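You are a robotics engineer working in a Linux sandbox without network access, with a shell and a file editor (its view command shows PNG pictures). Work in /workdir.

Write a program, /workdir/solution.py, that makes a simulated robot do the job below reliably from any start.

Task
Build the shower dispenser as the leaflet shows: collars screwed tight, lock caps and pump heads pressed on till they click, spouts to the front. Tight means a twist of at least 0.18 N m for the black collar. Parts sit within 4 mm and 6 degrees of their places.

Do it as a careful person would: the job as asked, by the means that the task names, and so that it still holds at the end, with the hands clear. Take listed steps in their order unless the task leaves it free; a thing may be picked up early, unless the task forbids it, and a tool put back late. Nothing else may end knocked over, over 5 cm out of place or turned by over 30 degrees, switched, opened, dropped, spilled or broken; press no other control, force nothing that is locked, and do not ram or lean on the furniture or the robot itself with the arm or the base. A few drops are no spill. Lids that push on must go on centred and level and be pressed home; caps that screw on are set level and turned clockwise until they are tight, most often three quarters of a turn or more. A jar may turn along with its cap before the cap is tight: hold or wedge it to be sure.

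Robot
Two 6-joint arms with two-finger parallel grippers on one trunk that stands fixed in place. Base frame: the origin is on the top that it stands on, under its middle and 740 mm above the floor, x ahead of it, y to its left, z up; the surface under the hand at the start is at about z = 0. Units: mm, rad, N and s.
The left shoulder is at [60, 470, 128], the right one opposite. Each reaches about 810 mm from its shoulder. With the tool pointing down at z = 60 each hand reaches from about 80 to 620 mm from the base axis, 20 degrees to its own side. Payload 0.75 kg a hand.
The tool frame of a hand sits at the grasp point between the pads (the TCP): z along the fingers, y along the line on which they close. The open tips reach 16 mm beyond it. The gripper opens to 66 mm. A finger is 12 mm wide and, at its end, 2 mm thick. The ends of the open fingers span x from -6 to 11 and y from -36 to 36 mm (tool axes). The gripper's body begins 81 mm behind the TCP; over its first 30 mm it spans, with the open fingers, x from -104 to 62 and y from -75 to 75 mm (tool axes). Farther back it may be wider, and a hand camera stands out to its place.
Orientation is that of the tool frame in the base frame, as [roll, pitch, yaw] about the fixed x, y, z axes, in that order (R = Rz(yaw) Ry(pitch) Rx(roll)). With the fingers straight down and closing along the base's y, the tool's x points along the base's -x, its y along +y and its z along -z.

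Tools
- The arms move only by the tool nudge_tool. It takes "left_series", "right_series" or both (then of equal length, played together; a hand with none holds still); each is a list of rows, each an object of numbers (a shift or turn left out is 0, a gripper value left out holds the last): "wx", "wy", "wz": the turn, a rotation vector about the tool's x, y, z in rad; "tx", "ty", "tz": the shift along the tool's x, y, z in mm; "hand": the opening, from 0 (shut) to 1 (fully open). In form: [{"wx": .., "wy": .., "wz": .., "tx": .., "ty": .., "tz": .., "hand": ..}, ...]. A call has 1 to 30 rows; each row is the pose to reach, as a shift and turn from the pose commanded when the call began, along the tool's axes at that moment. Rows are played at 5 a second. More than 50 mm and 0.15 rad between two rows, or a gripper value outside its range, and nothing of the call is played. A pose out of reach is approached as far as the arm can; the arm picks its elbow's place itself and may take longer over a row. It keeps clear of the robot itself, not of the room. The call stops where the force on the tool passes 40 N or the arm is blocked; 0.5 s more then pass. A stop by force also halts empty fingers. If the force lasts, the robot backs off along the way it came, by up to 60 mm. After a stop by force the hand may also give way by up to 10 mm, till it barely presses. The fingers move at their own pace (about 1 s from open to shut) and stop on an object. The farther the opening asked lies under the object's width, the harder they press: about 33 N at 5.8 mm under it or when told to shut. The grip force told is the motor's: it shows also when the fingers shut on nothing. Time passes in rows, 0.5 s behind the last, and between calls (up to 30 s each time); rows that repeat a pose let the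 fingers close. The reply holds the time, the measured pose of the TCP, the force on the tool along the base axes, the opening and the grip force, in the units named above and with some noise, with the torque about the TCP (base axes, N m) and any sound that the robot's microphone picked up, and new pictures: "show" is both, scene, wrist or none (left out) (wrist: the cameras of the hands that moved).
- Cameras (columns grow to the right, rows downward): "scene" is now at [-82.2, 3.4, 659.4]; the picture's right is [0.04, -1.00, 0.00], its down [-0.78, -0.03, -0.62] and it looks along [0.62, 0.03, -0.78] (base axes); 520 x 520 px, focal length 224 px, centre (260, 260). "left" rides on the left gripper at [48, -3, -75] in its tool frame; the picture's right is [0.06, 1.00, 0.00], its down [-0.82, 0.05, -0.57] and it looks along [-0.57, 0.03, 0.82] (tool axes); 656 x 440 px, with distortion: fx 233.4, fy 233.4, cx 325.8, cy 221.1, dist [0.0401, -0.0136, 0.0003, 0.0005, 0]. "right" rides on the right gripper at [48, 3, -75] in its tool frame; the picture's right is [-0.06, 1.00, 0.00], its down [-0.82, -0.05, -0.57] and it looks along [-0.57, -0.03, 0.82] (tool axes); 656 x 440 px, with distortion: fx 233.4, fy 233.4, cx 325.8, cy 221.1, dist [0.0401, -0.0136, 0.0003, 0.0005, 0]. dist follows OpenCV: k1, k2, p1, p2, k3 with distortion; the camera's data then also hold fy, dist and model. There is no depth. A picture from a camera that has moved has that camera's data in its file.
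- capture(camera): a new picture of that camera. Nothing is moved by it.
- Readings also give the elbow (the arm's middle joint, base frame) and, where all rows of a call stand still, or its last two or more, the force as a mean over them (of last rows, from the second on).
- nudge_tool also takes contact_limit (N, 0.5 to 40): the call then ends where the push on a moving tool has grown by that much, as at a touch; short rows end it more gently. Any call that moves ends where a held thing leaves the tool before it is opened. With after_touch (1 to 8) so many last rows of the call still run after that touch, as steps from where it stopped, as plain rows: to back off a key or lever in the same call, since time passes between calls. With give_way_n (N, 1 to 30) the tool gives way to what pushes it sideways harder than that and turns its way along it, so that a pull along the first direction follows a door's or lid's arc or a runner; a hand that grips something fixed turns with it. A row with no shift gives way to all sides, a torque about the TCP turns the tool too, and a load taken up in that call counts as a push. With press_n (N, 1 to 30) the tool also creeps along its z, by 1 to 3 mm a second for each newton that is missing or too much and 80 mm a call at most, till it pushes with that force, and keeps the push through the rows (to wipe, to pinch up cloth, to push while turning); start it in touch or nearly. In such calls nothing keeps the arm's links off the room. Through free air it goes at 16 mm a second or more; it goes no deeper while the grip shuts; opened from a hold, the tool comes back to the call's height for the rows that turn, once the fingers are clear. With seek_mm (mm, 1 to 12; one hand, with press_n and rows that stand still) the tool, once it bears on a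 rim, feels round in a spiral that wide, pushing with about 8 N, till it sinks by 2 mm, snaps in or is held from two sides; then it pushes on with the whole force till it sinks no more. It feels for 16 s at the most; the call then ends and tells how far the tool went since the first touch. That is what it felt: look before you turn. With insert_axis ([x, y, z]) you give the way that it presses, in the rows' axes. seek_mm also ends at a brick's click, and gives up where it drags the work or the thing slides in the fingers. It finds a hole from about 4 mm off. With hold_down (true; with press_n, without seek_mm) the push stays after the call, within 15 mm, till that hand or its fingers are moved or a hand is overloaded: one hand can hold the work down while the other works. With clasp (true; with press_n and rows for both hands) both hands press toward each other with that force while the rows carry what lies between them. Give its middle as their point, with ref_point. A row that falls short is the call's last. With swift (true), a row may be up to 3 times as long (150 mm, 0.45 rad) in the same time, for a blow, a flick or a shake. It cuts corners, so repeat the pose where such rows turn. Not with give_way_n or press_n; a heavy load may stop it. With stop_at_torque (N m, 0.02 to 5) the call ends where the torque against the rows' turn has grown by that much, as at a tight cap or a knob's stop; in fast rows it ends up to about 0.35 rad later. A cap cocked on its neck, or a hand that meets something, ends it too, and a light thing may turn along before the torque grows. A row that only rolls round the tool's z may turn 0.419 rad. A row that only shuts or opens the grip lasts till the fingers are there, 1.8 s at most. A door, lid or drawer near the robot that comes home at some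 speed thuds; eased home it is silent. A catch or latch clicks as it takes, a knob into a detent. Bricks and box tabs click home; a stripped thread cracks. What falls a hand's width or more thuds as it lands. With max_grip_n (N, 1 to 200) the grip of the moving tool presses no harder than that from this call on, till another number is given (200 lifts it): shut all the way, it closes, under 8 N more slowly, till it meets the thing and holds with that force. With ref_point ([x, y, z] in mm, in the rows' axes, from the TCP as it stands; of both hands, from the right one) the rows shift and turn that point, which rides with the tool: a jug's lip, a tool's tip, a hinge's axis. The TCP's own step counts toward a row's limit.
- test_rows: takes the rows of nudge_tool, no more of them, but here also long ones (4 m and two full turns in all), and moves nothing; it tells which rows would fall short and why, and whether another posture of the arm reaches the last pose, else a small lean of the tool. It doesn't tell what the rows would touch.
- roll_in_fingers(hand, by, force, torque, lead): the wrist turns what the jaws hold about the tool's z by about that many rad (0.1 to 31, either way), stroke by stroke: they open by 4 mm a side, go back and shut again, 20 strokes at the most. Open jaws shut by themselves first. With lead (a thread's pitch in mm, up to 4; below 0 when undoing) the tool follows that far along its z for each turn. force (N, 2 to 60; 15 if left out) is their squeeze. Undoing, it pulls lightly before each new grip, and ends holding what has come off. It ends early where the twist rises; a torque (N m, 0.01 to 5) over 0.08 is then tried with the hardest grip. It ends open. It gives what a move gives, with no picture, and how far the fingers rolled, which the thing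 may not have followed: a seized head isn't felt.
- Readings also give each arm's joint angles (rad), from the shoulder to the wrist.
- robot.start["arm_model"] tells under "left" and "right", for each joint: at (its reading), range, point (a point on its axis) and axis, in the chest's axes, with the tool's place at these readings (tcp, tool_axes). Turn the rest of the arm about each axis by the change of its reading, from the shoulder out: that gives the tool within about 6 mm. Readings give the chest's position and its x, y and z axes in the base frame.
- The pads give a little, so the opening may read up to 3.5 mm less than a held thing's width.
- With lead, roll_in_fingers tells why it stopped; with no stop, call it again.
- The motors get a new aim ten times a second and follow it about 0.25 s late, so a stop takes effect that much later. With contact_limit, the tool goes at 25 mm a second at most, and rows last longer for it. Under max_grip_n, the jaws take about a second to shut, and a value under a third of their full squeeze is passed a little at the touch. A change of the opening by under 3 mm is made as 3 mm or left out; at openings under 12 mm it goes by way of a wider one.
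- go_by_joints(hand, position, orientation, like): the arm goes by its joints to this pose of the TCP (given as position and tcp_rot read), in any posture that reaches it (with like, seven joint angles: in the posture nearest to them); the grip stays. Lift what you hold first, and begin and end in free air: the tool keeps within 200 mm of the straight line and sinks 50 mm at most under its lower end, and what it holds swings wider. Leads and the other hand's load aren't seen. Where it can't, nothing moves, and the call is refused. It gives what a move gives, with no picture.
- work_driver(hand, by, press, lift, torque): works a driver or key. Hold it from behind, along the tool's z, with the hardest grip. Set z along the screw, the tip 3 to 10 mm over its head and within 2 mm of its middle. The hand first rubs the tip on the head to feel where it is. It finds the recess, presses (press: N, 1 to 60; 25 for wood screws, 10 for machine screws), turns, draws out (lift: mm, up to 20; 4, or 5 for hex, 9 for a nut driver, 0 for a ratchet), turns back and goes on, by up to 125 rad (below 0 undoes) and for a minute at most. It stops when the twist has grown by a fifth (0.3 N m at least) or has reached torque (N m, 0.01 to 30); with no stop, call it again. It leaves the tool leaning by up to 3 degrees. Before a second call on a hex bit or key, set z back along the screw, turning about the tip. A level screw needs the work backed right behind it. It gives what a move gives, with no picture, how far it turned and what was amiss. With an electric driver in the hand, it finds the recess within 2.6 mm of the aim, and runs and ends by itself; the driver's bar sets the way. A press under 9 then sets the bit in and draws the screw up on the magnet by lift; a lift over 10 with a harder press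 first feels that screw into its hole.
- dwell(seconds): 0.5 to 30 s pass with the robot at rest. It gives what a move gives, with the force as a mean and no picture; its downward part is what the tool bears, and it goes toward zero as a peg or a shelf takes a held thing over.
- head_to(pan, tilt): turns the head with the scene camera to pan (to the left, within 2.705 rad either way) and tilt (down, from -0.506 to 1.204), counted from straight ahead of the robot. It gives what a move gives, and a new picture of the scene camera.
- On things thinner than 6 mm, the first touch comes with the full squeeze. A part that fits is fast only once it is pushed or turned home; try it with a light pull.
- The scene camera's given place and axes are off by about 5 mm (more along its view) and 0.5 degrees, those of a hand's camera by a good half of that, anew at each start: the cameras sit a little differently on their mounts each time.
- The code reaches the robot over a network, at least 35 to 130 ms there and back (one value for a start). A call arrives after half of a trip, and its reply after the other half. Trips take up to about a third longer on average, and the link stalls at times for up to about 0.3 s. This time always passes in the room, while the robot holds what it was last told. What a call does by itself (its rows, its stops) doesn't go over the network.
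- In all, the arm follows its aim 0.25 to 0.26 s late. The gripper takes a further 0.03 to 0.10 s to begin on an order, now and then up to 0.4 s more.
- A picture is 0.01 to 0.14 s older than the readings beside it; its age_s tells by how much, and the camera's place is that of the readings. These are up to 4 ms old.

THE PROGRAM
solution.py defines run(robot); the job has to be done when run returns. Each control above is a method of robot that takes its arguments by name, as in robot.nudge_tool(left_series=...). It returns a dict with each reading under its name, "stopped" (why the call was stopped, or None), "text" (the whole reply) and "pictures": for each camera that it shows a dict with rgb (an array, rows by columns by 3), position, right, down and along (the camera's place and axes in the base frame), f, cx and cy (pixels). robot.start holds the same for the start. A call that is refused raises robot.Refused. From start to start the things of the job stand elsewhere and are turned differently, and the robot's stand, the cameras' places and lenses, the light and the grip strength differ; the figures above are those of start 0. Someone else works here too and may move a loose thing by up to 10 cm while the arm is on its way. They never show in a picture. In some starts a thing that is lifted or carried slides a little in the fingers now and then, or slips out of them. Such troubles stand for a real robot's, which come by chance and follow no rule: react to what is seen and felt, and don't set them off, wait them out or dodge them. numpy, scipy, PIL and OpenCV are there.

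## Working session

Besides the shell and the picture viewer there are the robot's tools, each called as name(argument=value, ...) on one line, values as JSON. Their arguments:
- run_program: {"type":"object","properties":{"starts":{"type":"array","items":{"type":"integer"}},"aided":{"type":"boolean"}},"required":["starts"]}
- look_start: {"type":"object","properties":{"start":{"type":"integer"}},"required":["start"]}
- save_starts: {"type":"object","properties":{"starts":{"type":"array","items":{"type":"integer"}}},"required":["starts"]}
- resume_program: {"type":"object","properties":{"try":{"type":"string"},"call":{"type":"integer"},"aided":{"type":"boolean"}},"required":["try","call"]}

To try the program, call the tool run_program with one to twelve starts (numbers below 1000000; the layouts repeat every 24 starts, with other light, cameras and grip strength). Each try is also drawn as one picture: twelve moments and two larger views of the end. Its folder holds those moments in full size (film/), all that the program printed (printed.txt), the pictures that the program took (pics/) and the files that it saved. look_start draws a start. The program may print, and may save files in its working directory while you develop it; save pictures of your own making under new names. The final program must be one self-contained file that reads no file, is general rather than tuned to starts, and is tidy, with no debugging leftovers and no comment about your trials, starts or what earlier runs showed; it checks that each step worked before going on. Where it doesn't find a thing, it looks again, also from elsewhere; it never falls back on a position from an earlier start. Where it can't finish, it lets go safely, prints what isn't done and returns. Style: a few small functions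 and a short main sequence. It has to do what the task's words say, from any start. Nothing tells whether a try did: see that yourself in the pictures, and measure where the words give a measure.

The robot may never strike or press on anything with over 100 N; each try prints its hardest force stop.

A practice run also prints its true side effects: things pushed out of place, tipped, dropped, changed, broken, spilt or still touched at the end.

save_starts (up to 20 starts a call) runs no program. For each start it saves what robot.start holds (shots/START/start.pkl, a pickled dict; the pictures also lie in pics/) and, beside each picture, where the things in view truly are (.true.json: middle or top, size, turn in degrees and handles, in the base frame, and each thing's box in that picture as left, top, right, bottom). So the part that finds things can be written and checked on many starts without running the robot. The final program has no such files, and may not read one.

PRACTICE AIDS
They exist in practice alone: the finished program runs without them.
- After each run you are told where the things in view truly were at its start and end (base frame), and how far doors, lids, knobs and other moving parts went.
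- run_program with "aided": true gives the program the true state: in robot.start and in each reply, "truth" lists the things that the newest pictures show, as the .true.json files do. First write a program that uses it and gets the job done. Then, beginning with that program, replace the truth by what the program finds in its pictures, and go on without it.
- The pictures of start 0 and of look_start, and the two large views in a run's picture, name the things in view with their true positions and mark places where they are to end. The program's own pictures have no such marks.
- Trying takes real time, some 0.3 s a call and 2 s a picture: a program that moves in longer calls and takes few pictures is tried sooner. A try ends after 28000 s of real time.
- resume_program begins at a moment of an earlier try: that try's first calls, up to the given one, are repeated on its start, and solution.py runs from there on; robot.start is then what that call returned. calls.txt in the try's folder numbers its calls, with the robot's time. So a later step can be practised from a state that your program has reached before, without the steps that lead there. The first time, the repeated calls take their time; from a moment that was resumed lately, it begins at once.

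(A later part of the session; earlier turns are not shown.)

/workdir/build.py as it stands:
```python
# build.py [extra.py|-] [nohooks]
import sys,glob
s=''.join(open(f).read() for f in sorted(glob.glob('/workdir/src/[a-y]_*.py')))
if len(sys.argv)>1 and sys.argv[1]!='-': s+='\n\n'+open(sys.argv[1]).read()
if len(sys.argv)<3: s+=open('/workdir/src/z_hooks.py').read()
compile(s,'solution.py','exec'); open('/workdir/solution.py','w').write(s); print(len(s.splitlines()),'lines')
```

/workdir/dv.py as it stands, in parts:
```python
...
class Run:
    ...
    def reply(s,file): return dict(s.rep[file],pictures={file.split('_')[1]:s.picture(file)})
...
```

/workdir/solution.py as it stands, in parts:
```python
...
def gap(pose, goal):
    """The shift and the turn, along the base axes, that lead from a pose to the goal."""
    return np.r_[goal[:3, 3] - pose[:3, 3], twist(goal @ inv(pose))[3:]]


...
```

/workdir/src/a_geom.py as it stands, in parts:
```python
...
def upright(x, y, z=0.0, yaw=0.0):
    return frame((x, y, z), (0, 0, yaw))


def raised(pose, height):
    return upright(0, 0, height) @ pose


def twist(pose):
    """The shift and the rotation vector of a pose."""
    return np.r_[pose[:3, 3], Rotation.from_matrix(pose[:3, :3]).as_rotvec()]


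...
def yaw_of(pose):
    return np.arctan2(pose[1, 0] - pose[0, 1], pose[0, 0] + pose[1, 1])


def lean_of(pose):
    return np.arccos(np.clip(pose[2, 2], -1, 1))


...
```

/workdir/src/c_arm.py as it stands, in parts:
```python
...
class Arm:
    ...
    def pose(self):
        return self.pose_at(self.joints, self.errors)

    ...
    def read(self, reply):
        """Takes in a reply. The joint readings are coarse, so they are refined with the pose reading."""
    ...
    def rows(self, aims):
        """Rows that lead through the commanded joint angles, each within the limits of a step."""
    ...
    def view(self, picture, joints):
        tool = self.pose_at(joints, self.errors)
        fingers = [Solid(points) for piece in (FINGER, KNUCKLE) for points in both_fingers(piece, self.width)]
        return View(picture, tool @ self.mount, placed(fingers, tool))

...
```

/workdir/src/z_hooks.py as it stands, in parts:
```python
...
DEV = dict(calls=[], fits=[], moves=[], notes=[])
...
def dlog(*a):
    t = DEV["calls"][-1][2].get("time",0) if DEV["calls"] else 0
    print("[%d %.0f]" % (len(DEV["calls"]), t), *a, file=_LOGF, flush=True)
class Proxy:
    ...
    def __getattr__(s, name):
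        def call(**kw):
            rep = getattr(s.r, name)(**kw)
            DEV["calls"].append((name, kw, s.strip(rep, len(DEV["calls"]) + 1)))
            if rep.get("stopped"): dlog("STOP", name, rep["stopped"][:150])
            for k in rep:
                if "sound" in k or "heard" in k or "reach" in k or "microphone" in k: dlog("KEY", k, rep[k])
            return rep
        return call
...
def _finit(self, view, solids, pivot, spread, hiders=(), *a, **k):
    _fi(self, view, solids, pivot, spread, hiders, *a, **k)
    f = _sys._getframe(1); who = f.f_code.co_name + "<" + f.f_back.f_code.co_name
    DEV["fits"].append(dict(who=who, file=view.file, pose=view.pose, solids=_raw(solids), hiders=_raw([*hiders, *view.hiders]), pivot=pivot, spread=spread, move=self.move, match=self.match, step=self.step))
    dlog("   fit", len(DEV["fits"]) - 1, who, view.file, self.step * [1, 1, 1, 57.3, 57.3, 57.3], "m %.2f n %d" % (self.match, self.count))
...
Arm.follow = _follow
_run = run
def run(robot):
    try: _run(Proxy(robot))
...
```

```bash
cd /workdir && export OMP_NUM_THREADS=1 OPENBLAS_NUM_THREADS=1; python3 mock.py $(seq 2 23) | sed 's/:[0-5] / /g'
python3 - <<'EOF'
s=open('/workdir/src/z_hooks.py').read()
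s=s.replace('''            for k in rep:
                if "sound" in k or "heard" in k or "reach" in k or "microphone" in k: dlog("KEY", k, rep[k])
''','''            if name == "roll_in_fingers": dlog("ROLL", [l for l in rep["text"].splitlines() if not l.startswith(("left_", "right_", "chest", "head", "time"))][:8])
            for k in rep:
                if k not in s.start and k not in ("stopped", "text", "truth"): dlog("KEY", k, str(rep[k])[:150])
''')
s=s.replace("_run = run\n",'''def _trace(owner, name, fmt):
    f = owner[name] if isinstance(owner, dict) else getattr(owner, name)
    def g(*a, **k):
        try: r = f(*a, **k)
        except Trouble as e: dlog(name.upper(), "TROUBLE", e); raise
        try: dlog(name.upper(), fmt(r, *a, **k))
        except Exception as e: dlog(name.upper(), "fmt", e)
        return r
    owner.__setitem__(name, g) if isinstance(owner, dict) else setattr(owner, name, g)
def _p(T): return "(%.1f %.1f %.1f | %.1f %.1f %.1f)" % (*T[:3, 3], *(57.3 * twist(upright(0, 0, 0, -yaw_of(T)) @ T)[3:5]), 57.3 * yaw_of(T))
def _g(a, b): return "(%.1f %.1f %.1f | %.1f %.1f %.1f)" % tuple(gap(a, b) * [1, 1, 1, 57.3, 57.3, 57.3])
_G = globals()
_trace(_G, "take", lambda r, b, p, g: "%s %s" % (p.kind.name, r and "%s tilt %.0f cost %.1f w %.1f" % (r.arm.side, 57.3 * (np.pi - lean_of(r.grip)), r.cost, r.arm.width)))
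_trace(_G, "lower", lambda r, a, t, f, p: "%.1f floor %s off %s F %s" % (r, f, _g(t, a.pose), a.reply[a.side + "_force"]))
_trace(_G, "press", lambda r, a, t, f: "%.1f off %s F %s" % (r, _g(t, a.pose), a.reply[a.side + "_force"]))
_trace(_G, "inspect", lambda r, b, a, p: "%s %s" % (p.kind.name, _p(inv(b.built[0].pose) @ p.pose)))
_trace(_G, "line_up", lambda r, b, a, p, h, o, z: "%s miss %s" % (p.kind.name, _g(raised(r, z), p.pose)))
_trace(Bench, "locate", lambda r, b, v, p: "%s %s" % (p.kind.name, _p(p.pose)))
_trace(Bench, "survey", lambda r, b: " ".join("%s %.0f %.0f;" % (t.kind.name, *t.pose[:2, 3]) for t in b.built[:1] + b.fixed + b.loose))
_trace(Bench, "calibrate", lambda r, b, a: "%s %d %s" % (a.side, len(a.sightings), a.errors * ([1000] * 6 + [1] * 3)))
_run = run
''')
s=s.replace('''    DEV["fits"].append(''','''    if who.startswith(("fit_standing", "<listcomp>")) and not (who.startswith("fit_standing<spot") and "scene" not in view.file): return
    DEV["fits"].append(''')
open('/workdir/src/z_hooks.py','w').write(s)
EOF
python3 build.py; python3 --version
```

```text
3 12s [469, 3138] boL12 boL0 boL0 plL33:14 plL33:13 plL33:10 baL0 caL0 caR0 puR43:9 puR24 puR12 coR35:8 coR24:10 coR0 heL0 heR24:6 heR12:1
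2 16s [551, 3695] boR0 boL12:0> boR0 boL35 plR33:14 plL26:8> plL26:6> plR33:12 plL26:5> plL26:6> plR33:12 baR12 caR12 caR0 puR0 puR0 puR0 coR24:6 coR0 coR0 heR12 heR12 heR0:0
4 14s [547, 3522] boR35 boR12 boR0 plL33:14 plL26:8> plL26:6> plR33:12 plL26:5> plL26:6> plR33:12 baR24 caR0 caR0 puR0 puR0 puR0 coR24:6 coR0 coR0 heR0 heR12:6> heR0 heR12:1
5 15s [517, 3432] boL24 boL12 boR0 plL33:15 plL33:15 plL26:8> plL26:11> plL26:8> plR33:13 baL12 caR12 caR0 puR12 puR0 puR0 coR24:7 coR12 coR12 heR12 heR12 heR0:1
6 12s [465, 2998] boL24 boL12 boL24 plL33:14 plL33:13 plL33:11 baL12 caL12 caR0 puR35:6 puR12 puR0 coR24:6 coR12 coR0 heR35:9 heR12 heR0:2
7 13s [485, 3201] boL12 boL0 boL0 plL33:14 plL33:13 plL33:10 baL0 caL0 caR0 puR43:9 puR24 puR12 coL24 coR24 coR12 heR0:1> heL0 heR24:6 heR12:1
8 13s [487, 3337] boL12 boL0 boL0 plL33:14 plL33:13 plL33:10 baL0 caL0 caR0 puR43:9 puR24 puR12 coR35:9 coR24 coR0 heL0 heR0:3> heL0 heR12:1
9 12s [469, 3115] boL12 boL0 boL0 plL33:14 plL33:13 plL33:10 baL0 caL0 caR0 puR43:9 puR24 puR12 coL12 coR24 coR0 heL35:9 heR24:6 heR12:1
10 17s [533, 3646] boL0:0> boR12 boR0 boL12 plL33:14 plL26:8> plR33:11 plL26:5> plR33:12 baL24:7 caR12 caR0 puR12 puR0 puR0 coR12 coR12 coR0 heR35:10> heR12 heR12 heR12:3
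11 13s [503, 3386] boL12 boL0 boL0 plL33:14 plL33:13 plL33:10 baL0 caL0 caR0 puR43:9 puR24 puR12 coR35:8 coR24 coR12 heR0:1> heL0 heR12:3> heL0 heR12:1
13 13s [483, 3101] boL35 boL24 boL0 plL33:14 plL33:14 plL26:5> plR33:11 baL12 caL12 caR0 puR24 puR12 puR0 coR12 coR0 coR0 heR24 heR0 heR0:1
12 15s [503, 3505] boL12 boL0 boL0 plL33:14 plL33:13 plL33:10 baL0 caL12 caR0 puR43:9 puR24 puR12 coR35:8 coR24 coR0 heR0:3> heL0 heR12:2> heL0 heR12:3
14 14s [531, 3353] boR24 boL35 boL24 plL33:14 plL26:8> plL26:6> plR33:12 plL26:5> plL26:6> plR33:12 baR24 caR0 caR0 puR0 puR0 puR0 coR24 coR0 coR0 heR12 heR12 heR12:4
15 15s [485, 3344] boL12 boL0 boL0 plL33:14 plL33:13 plL33:10 baL0 caL0 caR0 puR43:9 puR24 puR12 coR24:4> coL0 coR24 coR0 heL12 heR24 heR0:2
16 13s [503, 3470] boL35 boR0 boL0 plL33:14 plL33:14 plL26:5> plR33:11 baL12 caL12 caR0 puR24 puR12 puR0 coR12 coR12 coR0 heR12:2> heL0 heR0 heR12:5
17 13s [485, 3222] boL12 boL0 boL0 plL33:14 plL33:13 plL33:10 baL0 caL0 caR0 puR43:9 puR24 puR12 coR12:2> coL0 coR24 coR0 heL12 heR24 heR12:1
18 13s [483, 3174] boL24 boL12 boL24 plL33:14 plL33:13 plL33:11 baL12 caL0 caR0 puR35:6 puR12 puR0 coR24 coR12 coR12 heR0:2> heL12 heR12 heR12:3
19 13s [505, 3487] boL12 boR24 boL12 plL33:14 plL33:13 plL33:10 baL0 caL0 caR0 puR43:9 puR24 puR12 coL35:7 coR24 coR0 heR0:1> heL0 heR12:2> heL0 heR12:1
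20 15s [489, 3458] boL12 boL0 boR35 plL33:14 plL33:13 plL33:10 baL0 caL0 caR0 puR43:9 puR24 puR12 coR35:8 coR24 coR0 heL12 heR12:2> heL0 heR12:3
21 14s [469, 3133] boL12 boL0 boL0 plL33:14 plL33:13 plL33:10 baL0 caL0 caR0 puR43:9 puR24 puR12 coR35:8 coR24 coR0 heL12 heR24:6 heR12:3
23 14s [483, 3193] boL35 boL24 boL0 plL33:14 plL33:14 plL26:5> plR33:11 baL12 caL24 caR0 puR24 puR12 puR0 coR12:9 coR0 coR0 heR24 heR0 heR0:0
22 76s [309, 1916] boL12 boL0 boL0 plL33:14 plL33:13 plL33:10 baL0 caL0 caR12 puR43:9 puR24 puR12 !! no way to put the collar in place
1138 lines
Python 3.13.15
```

run_program(starts=[1], aided=true)

```text
start 1: the program ran to its end; ended at 136 s after 39 calls; force stops 0; side effects: none; picture: runs/009_start1/film.png
truly, at the start (base frame, mm): green dispenser bottle middle [566.0, 410.0, 53.0], turned 161.0 degrees; green name plate middle [319.0, 288.0, 22.0], turned -90.0 degrees; dip tube pump middle [434.0, -194.0, 71.0], turned -90.0 degrees; orange dispenser bottle middle [472.0, 196.0, 53.0], turned -82.0 degrees; orange name plate middle [319.0, 412.0, 22.0], turned -90.0 degrees; dip tube pump middle [434.0, -250.0, 71.0], turned -90.0 degrees; purple dispenser bottle middle [399.0, 421.0, 53.0], turned 151.0 degrees; purple name plate middle [319.0, 350.0, 22.0], turned -90.0 degrees; dip tube pump middle [434.0, -306.0, 71.0], turned -90.0 degrees; lock bar middle [239.0, 340.0, 16.0], turned -90.0 degrees; black collar middle [202.0, -137.0, 9.0], turned -31.0 degrees; pump head middle [132.0, -52.0, 11.0], turned -79.0 degrees; black collar middle [374.0, -234.0, 9.0], turned 18.0 degrees; pump head middle [218.0, -217.0, 11.0], turned -115.0 degrees; black collar middle [340.0, -336.0, 9.0], turned -160.0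 degrees; pump head middle [160.0, -285.0, 11.0], turned 71.0 degrees
truly, at the end (base frame, mm): green dispenser bottle middle [566.0, 410.0, 53.0], turned 161.0 degrees; green name plate middle [319.0, 288.0, 22.0], turned -90.0 degrees; dip tube pump middle [434.0, -194.0, 71.0], turned -90.0 degrees; orange dispenser bottle middle [472.0, 196.0, 53.0], turned -82.0 degrees; orange name plate middle [319.0, 412.0, 22.0], turned -90.0 degrees; dip tube pump middle [434.0, -250.0, 71.0], turned -90.0 degrees; purple dispenser bottle middle [401.0, 423.0, 53.0], turned 168.0 degrees; purple name plate middle [319.0, 350.0, 22.0], turned -90.0 degrees; dip tube pump middle [434.0, -306.0, 71.0], turned -90.0 degrees; lock bar middle [239.0, 340.0, 16.0], turned -90.0 degrees; black collar middle [202.0, -137.0, 9.0], turned -31.0 degrees; pump head middle [132.0, -52.0, 11.0], turned -79.0 degrees; black collar middle [374.0, -234.0, 9.0], turned 18.0 degrees; pump head middle [218.0, -217.0, 11.0], turned -115.0 degrees; black collar middle [340.0, -336.0, 9.0], turned -160.0 degrees; pump head middle [160.0, -285.0, 11.0], turned 71.0 degrees
^^^^^^^^^^^^^^^^^^^^^^^^^^^^^^^^^
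  File "solution.py", line 431, in go
    raise Trouble(f"the {self.side} arm was stopped: {self.reply['stopped']}")
<run_path>.Trouble: the left arm was stopped: stopped in row 8 (left hand): the held thing left the tool; the commanded pose is now the measured one
```

```bash
cd /workdir && head -60 runs/009_start1/dev.txt | cut -c1-250; cat > t25.py <<'EOF'
from dv import *
r=Run(sys.argv[1]); a,b=int(sys.argv[2]),int(sys.argv[3])
for i,(n,k,rep) in enumerate(r.D['calls'][a-1:b],a):
    s='left' if 'left_series' in k or k.get('hand')=='left' else 'right'; rows=k.get(s+'_series',[])
    print(i,n[:5],s[0],len(rows),rows[-1].get('hand','') if rows else '','t',rep['time'],rep[s+'_position'],'w',rep[s+'_width'],rep[s+'_grip_force'],'F',rep[s+'_force'],(rep['stopped'] or '')[:60])
if len(sys.argv)>4: print(rep['text'])
EOF
python3 t25.py 009_start1 28 39 x
```

```text
[2 5] KEY left joints allow a turn about the tool's z of [2.967, -2.967]
[4 11] KEY right joints allow a turn about the tool's z of [2.967, -2.967]
[5 12]    fit 0 survey<g 005_scene [ 1.45  0.21 -2.74 -0.01  0.01  0.  ] m 0.92 n 194
[5 12] SURVEY base 328 44; pump rack 430 -257; leaflet 571 52; green bottle 556 402; orange bottle 464 191; purple bottle 391 413; pump 430 -201; pump 430 -257; pump 430 -313; lock bar 232 334; green name plate 312 284; orange name plate 307 401; pur
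[6 38] KEY right joints allow a turn about the tool's z of [2.967, -2.967]
[7 39] KEY left_mean force [-1.27, -0.18, -0.14]
[7 39] KEY right_mean force [0.06, 0.17, 4.14]
[7 39] KEY right joints allow a turn about the tool's z of [2.967, -2.967]
[8 43] KEY right joints allow a turn about the tool's z of [2.094, -4.014]
[9 43] KEY left_mean force [-0.82, -0.27, -0.12]
[9 43] KEY right_mean force [0.97, 1.23, 4.28]
[9 43] KEY right joints allow a turn about the tool's z of [2.094, -4.014]
[10 50] KEY right joints allow a turn about the tool's z of [4.363, -1.571]
[11 51] KEY right joints allow a turn about the tool's z of [4.363, -1.571]
[12 52] KEY left_mean force [-0.74, -0.3, -0.1]
[12 52] KEY right_mean force [5.12, 2.91, 1.53]
[12 52] KEY right joints allow a turn about the tool's z of [4.363, -1.571]
[13 57] KEY right joints allow a turn about the tool's z of [2.967, -2.967]
[14 58] KEY left_mean force [-0.37, -0.32, -0.08]
[14 58] KEY right_mean force [4.7, 8.3, 2.84]
[14 58] KEY right joints allow a turn about the tool's z of [2.967, -2.967]
[15 63] KEY right joints allow a turn about the tool's z of [1.571, -4.538]
[16 63] KEY left_mean force [-0.8, -0.1, -0.13]
[16 63] KEY right_mean force [1.16, 6.41, 4.25]
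[16 63] KEY right joints allow a turn about the tool's z of [1.571, -4.538]
[17 70] KEY right joints allow a turn about the tool's z of [2.967, -2.967]
[18 70] KEY left_mean force [-0.48, 0.14, -0.12]
[18 70] KEY right_mean force [2.36, 6.64, 3.31]
[18 70] KEY right joints allow a turn about the tool's z of [2.967, -2.967]
[18 70]    fit 1 find_mount<calibrate 007_right [-0.6   1.09 -0.19 -0.01  0.11 -0.07] m 1.00 n 190
[18 70]    fit 2 find_mount<calibrate 009_right [-0.54  1.   -0.1  -0.03  0.08 -0.09] m 0.96 n 190
[18 70]    fit 3 find_mount<calibrate 012_right [-0.55  1.02  0.   -0.02  0.11 -0.07] m 0.97 n 190
[18 70]    fit 4 find_mount<calibrate 014_right [-0.55  1.06 -0.11 -0.01  0.09 -0.08] m 0.97 n 190
[18 70]    fit 5 find_mount<calibrate 016_right [-0.51  1.04 -0.09 -0.    0.08 -0.05] m 1.00 n 190
[18 70]    fit 6 find_mount<calibrate 018_right [-0.62  1.02 -0.11 -0.04  0.11 -0.13] m 0.99 n 190
[18 70]    fit 7 calibrate<g 007_right [ 3.42  5.04 -1.69  2.97  3.19 -0.58] m 0.73 n 568
[18 70]    fit 8 calibrate<g 009_right [ 0.75 -0.5   4.01 -0.04  0.89 -0.16] m 0.72 n 590
[18 70]    fit 9 calibrate<g 012_right [-4.12 -2.71  0.11  0.35 -0.81 -0.69] m 0.75 n 488
[18 70]    fit 10 calibrate<g 014_right [ 0.09 -1.89 -2.26  0.32 -0.16  0.23] m 0.76 n 638
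[18 70]    fit 11 calibrate<g 016_right [-0.59  0.8   1.99 -0.11  0.33 -0.07] m 0.62 n 626
[18 70]    fit 12 calibrate<g 018_right [ 0.08  0.7   1.94 -0.03  0.14 -0.39] m 0.68 n 446
[18 70] CALIBRATE right 6 [ 23.36   9.68  -4.66 -81.43  17.88  25.07  -3.24  -2.16   3.47]
[19 79] KEY right joints allow a turn about the tool's z of [2.967, -2.967]
[20 84] KEY left joints allow a turn about the tool's z of [2.967, -2.967]
[21 85] KEY left_mean force [-0.13, -0.38, 4.48]
[21 85] KEY right_mean force [-4.11, 1.36, -3.38]
[21 85] KEY left joints allow a turn about the tool's z of [2.967, -2.967]
[22 89] KEY left joints allow a turn about the tool's z of [4.014, -1.92]
[23 90] KEY left_mean force [0.5, -0.85, 3.49]
[23 90] KEY right_mean force [-3.5, 0.61, -1.92]
[23 90] KEY left joints allow a turn about the tool's z of [4.014, -1.92]
[24 97] KEY left joints allow a turn about the tool's z of [1.571, -4.363]
[25 98] KEY left joints allow a turn about the tool's z of [1.396, -4.538]
[26 99] KEY left_mean force [7.55, -2.99, 0.94]
[26 99] KEY right_mean force [-1.91, 0.64, -0.79]
[26 99] KEY left joints allow a turn about the tool's z of [1.396, -4.538]
[27 104] KEY left joints allow a turn about the tool's z of [2.967, -2.967]
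[28 105] KEY left_mean force [0.54, 0.15, 3.58]
[28 105] KEY right_mean force [-1.6, 0.24, -0.34]
[28 105] KEY left joints allow a turn about the tool's z of [2.967, -2.967]
28 nudge l 1  t 105.0 [295.2, 95.0, 183.9] w 66.0 0.1 F [0.1, 0.8, 3.4] 
29 nudge l 24  t 110.5 [209.9, 17.7, 184.4] w 66.0 0.0 F [-1.1, 9.9, -3.7] 
30 nudge l 1  t 111.3 [209.9, 17.6, 184.5] w 66.0 0.1 F [-1.5, 9.7, -2.9] 
31 nudge l 26  t 117.2 [188.9, 262.4, 229.6] w 66.0 0.0 F [1.3, -4.5, 3.2] 
32 nudge l 1  t 118.0 [188.9, 262.5, 229.4] w 66.0 0.1 F [1.6, -4.7, 3.3] 
33 nudge l 27  t 125.8 [399.5, 420.9, 145.8] w 66.0 0.1 F [-0.2, 0.2, 3.8] 
34 nudge l 1  t 126.6 [399.0, 420.9, 145.2] w 66.0 0.1 F [0.9, -0.3, 3.6] 
35 nudge l 1 0.6060606060606061 t 128.4 [398.9, 421.0, 144.7] w 40.0 0.2 F [1.2, 0.2, 3.2] 
36 nudge l 5  t 130.0 [399.6, 421.1, 126.1] w 40.0 0.0 F [0.8, -0.8, 3.5] 
37 nudge l 8  t 132.2 [399.8, 420.9, 102.5] w 40.0 0.1 F [1.3, 0.7, 2.7] 
38 nudge l 1 0.0 t 133.3 [399.7, 420.8, 101.7] w 22.1 24.0 F [1.6, -0.3, 5.4] 
39 nudge l 8  t 135.8 [400.3, 421.2, 138.8] w 0.0 18.9 F [1.2, -0.2, 1.1] stopped in row 8 (left hand): the held thing left the tool; 
time: 135.8
left_position: [400.3, 421.2, 138.8]
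left_tcp_rot: [-3.138, 0.221, -3.114]
left_force: [1.2, -0.2, 1.1]
left_ft_torque: [-0.01, 0.19, 0.0]
left_width: 0.0
left_grip_force: 18.9
left_joint angles: [0.164, -0.138, 0.0, 2.047, -0.044, 1.014, 0.211]
left_elbow: [76.9, 467.0, 433.1]
right_position: [328.5, -498.9, 257.1]
right_tcp_rot: [3.054, 0.029, 3.002]
right_force: [-1.2, 0.8, -2.2]
right_ft_torque: [-0.03, -0.21, -0.01]
right_width: 66.0
right_grip_force: 0.2
right_joint angles: [-0.173, -0.311, 0.0, 1.801, 0.087, 1.625, -0.03]
right_elbow: [26.0, -464.0, 432.0]
left joints allow a turn about the tool's z of: [3.142, -2.793]
chest position: [0.0, 0.0, 127.9]
chest axes: [[1.0, 0.0, 0.0], [0.0, 1.0, 0.0], [0.0, 0.0, 1.0]]
head pan, tilt: [0.002, 1.002]
stopped in row 8 (left hand): the held thing left the tool; the commanded pose is now the measured one
```

```bash
cd /workdir && sed -i 's/if k not in s.start and k not in ("stopped", "text", "truth"):/if k not in s.start and k not in ("stopped", "text", "truth") and "joints allow" not in k and "mean force" not in k:/' src/z_hooks.py; grep -v KEY runs/009_start1/dev.txt | sed -n '29,45p' | cut -c1-200; ls runs/009_start1/film; cat runs/009_start1/printed.txt | tail -5 | cut -c1-300; python3 - <<'EOF'
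import cv2,glob
fs=sorted(glob.glob('/workdir/runs/009_start1/film/*.png')); print(cv2.imread(fs[-1]).shape, cv2.imread('/workdir/runs/009_start1/film.png').shape)
EOF
```

```text
[34 127]    fit 25 fit_standing<spot 034_left [-4.52 -5.59 -0.66 -0.04 -0.05 -5.98] m 0.27 n 263
[34 127]    fit 26 fit_standing<spot 034_left [-7.59 -2.7   0.19  0.02  0.01 13.05] m 0.34 n 264
[34 127]    fit 27 fit_standing<spot 034_left [-6.99 -0.13  1.67  0.03  0.03 16.06] m 0.79 n 252
[34 127]    fit 28 fit_standing<spot 034_left [-6.52  2.55  1.68  0.03  0.04 -6.3 ] m 0.80 n 252
[34 127]    fit 29 fit_standing<spot 034_left [-0.11  0.13  0.46  0.01  0.01  0.07] m 0.81 n 251
[34 127]    fit 30 fit_standing<spot 034_left [-1.75 10.49  0.1  -0.01  0.03 -6.09] m 0.21 n 210
[34 127]    fit 31 fit_standing<spot 034_left [11.42 15.69  0.01 -0.06 -0.   -2.3 ] m 0.27 n 200
[34 127]    fit 32 fit_standing<spot 034_left [ 9.85  9.51 -0.04 -0.03  0.04 16.53] m 0.17 n 191
[34 127]    fit 33 fit_standing<spot 034_left [14.59  7.59  0.18  0.04 -0.04  1.12] m 0.20 n 205
[34 127]    fit 34 fit_standing<spot 034_left [ 0.01 -0.    0.01 -0.04 -0.01 -0.13] m 0.27 n 200
[34 127]    fit 35 fit_standing<spot 034_left [ 1.41 -0.66  1.69  0.04  0.03 -3.54] m 0.79 n 252
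[34 127]    fit 36 fit_standing<spot 034_left [  0.64  -0.53  -0.02  -0.04  -0.02 -18.82] m 0.42 n 264
[34 127]    fit 37 fit_standing<spot 034_left [ 0.11 -1.15 -0.28  0.03 -0.    6.1 ] m 0.27 n 261
[34 127]    fit 38 fit_standing<spot 034_left [-0.05 -1.55  1.65  0.06 -0.04 18.89] m 0.78 n 253
[34 127]    fit 39 fit_standing<spot 034_left [-0.1   0.13  0.46  0.01  0.02  0.08] m 0.81 n 251
[34 127] LOCATE purple bottle (392.4 414.3 2.1 | 0.0 0.1 61.3)
[39 136] STOP nudge_tool stopped in row 8 (left hand): the held thing left the tool; the commanded pose is now the measured one
00_0s.png
01_11s.png
02_12s.png
03_43s.png
04_57s.png
05_70s.png
06_79s.png
07_90s.png
08_104s.png
09_117s.png
10_126s.png
11_136s.png
^^^^^^^^^^^^^^^^^^^^^^^^^^^^^^^^^
  File "solution.py", line 431, in go
    raise Trouble(f"the {self.side} arm was stopped: {self.reply['stopped']}")
<run_path>.Trouble: the left arm was stopped: stopped in row 8 (left hand): the held thing left the tool; the commanded pose is now the measured one

(400, 640, 3) (1000, 1280, 3)
```

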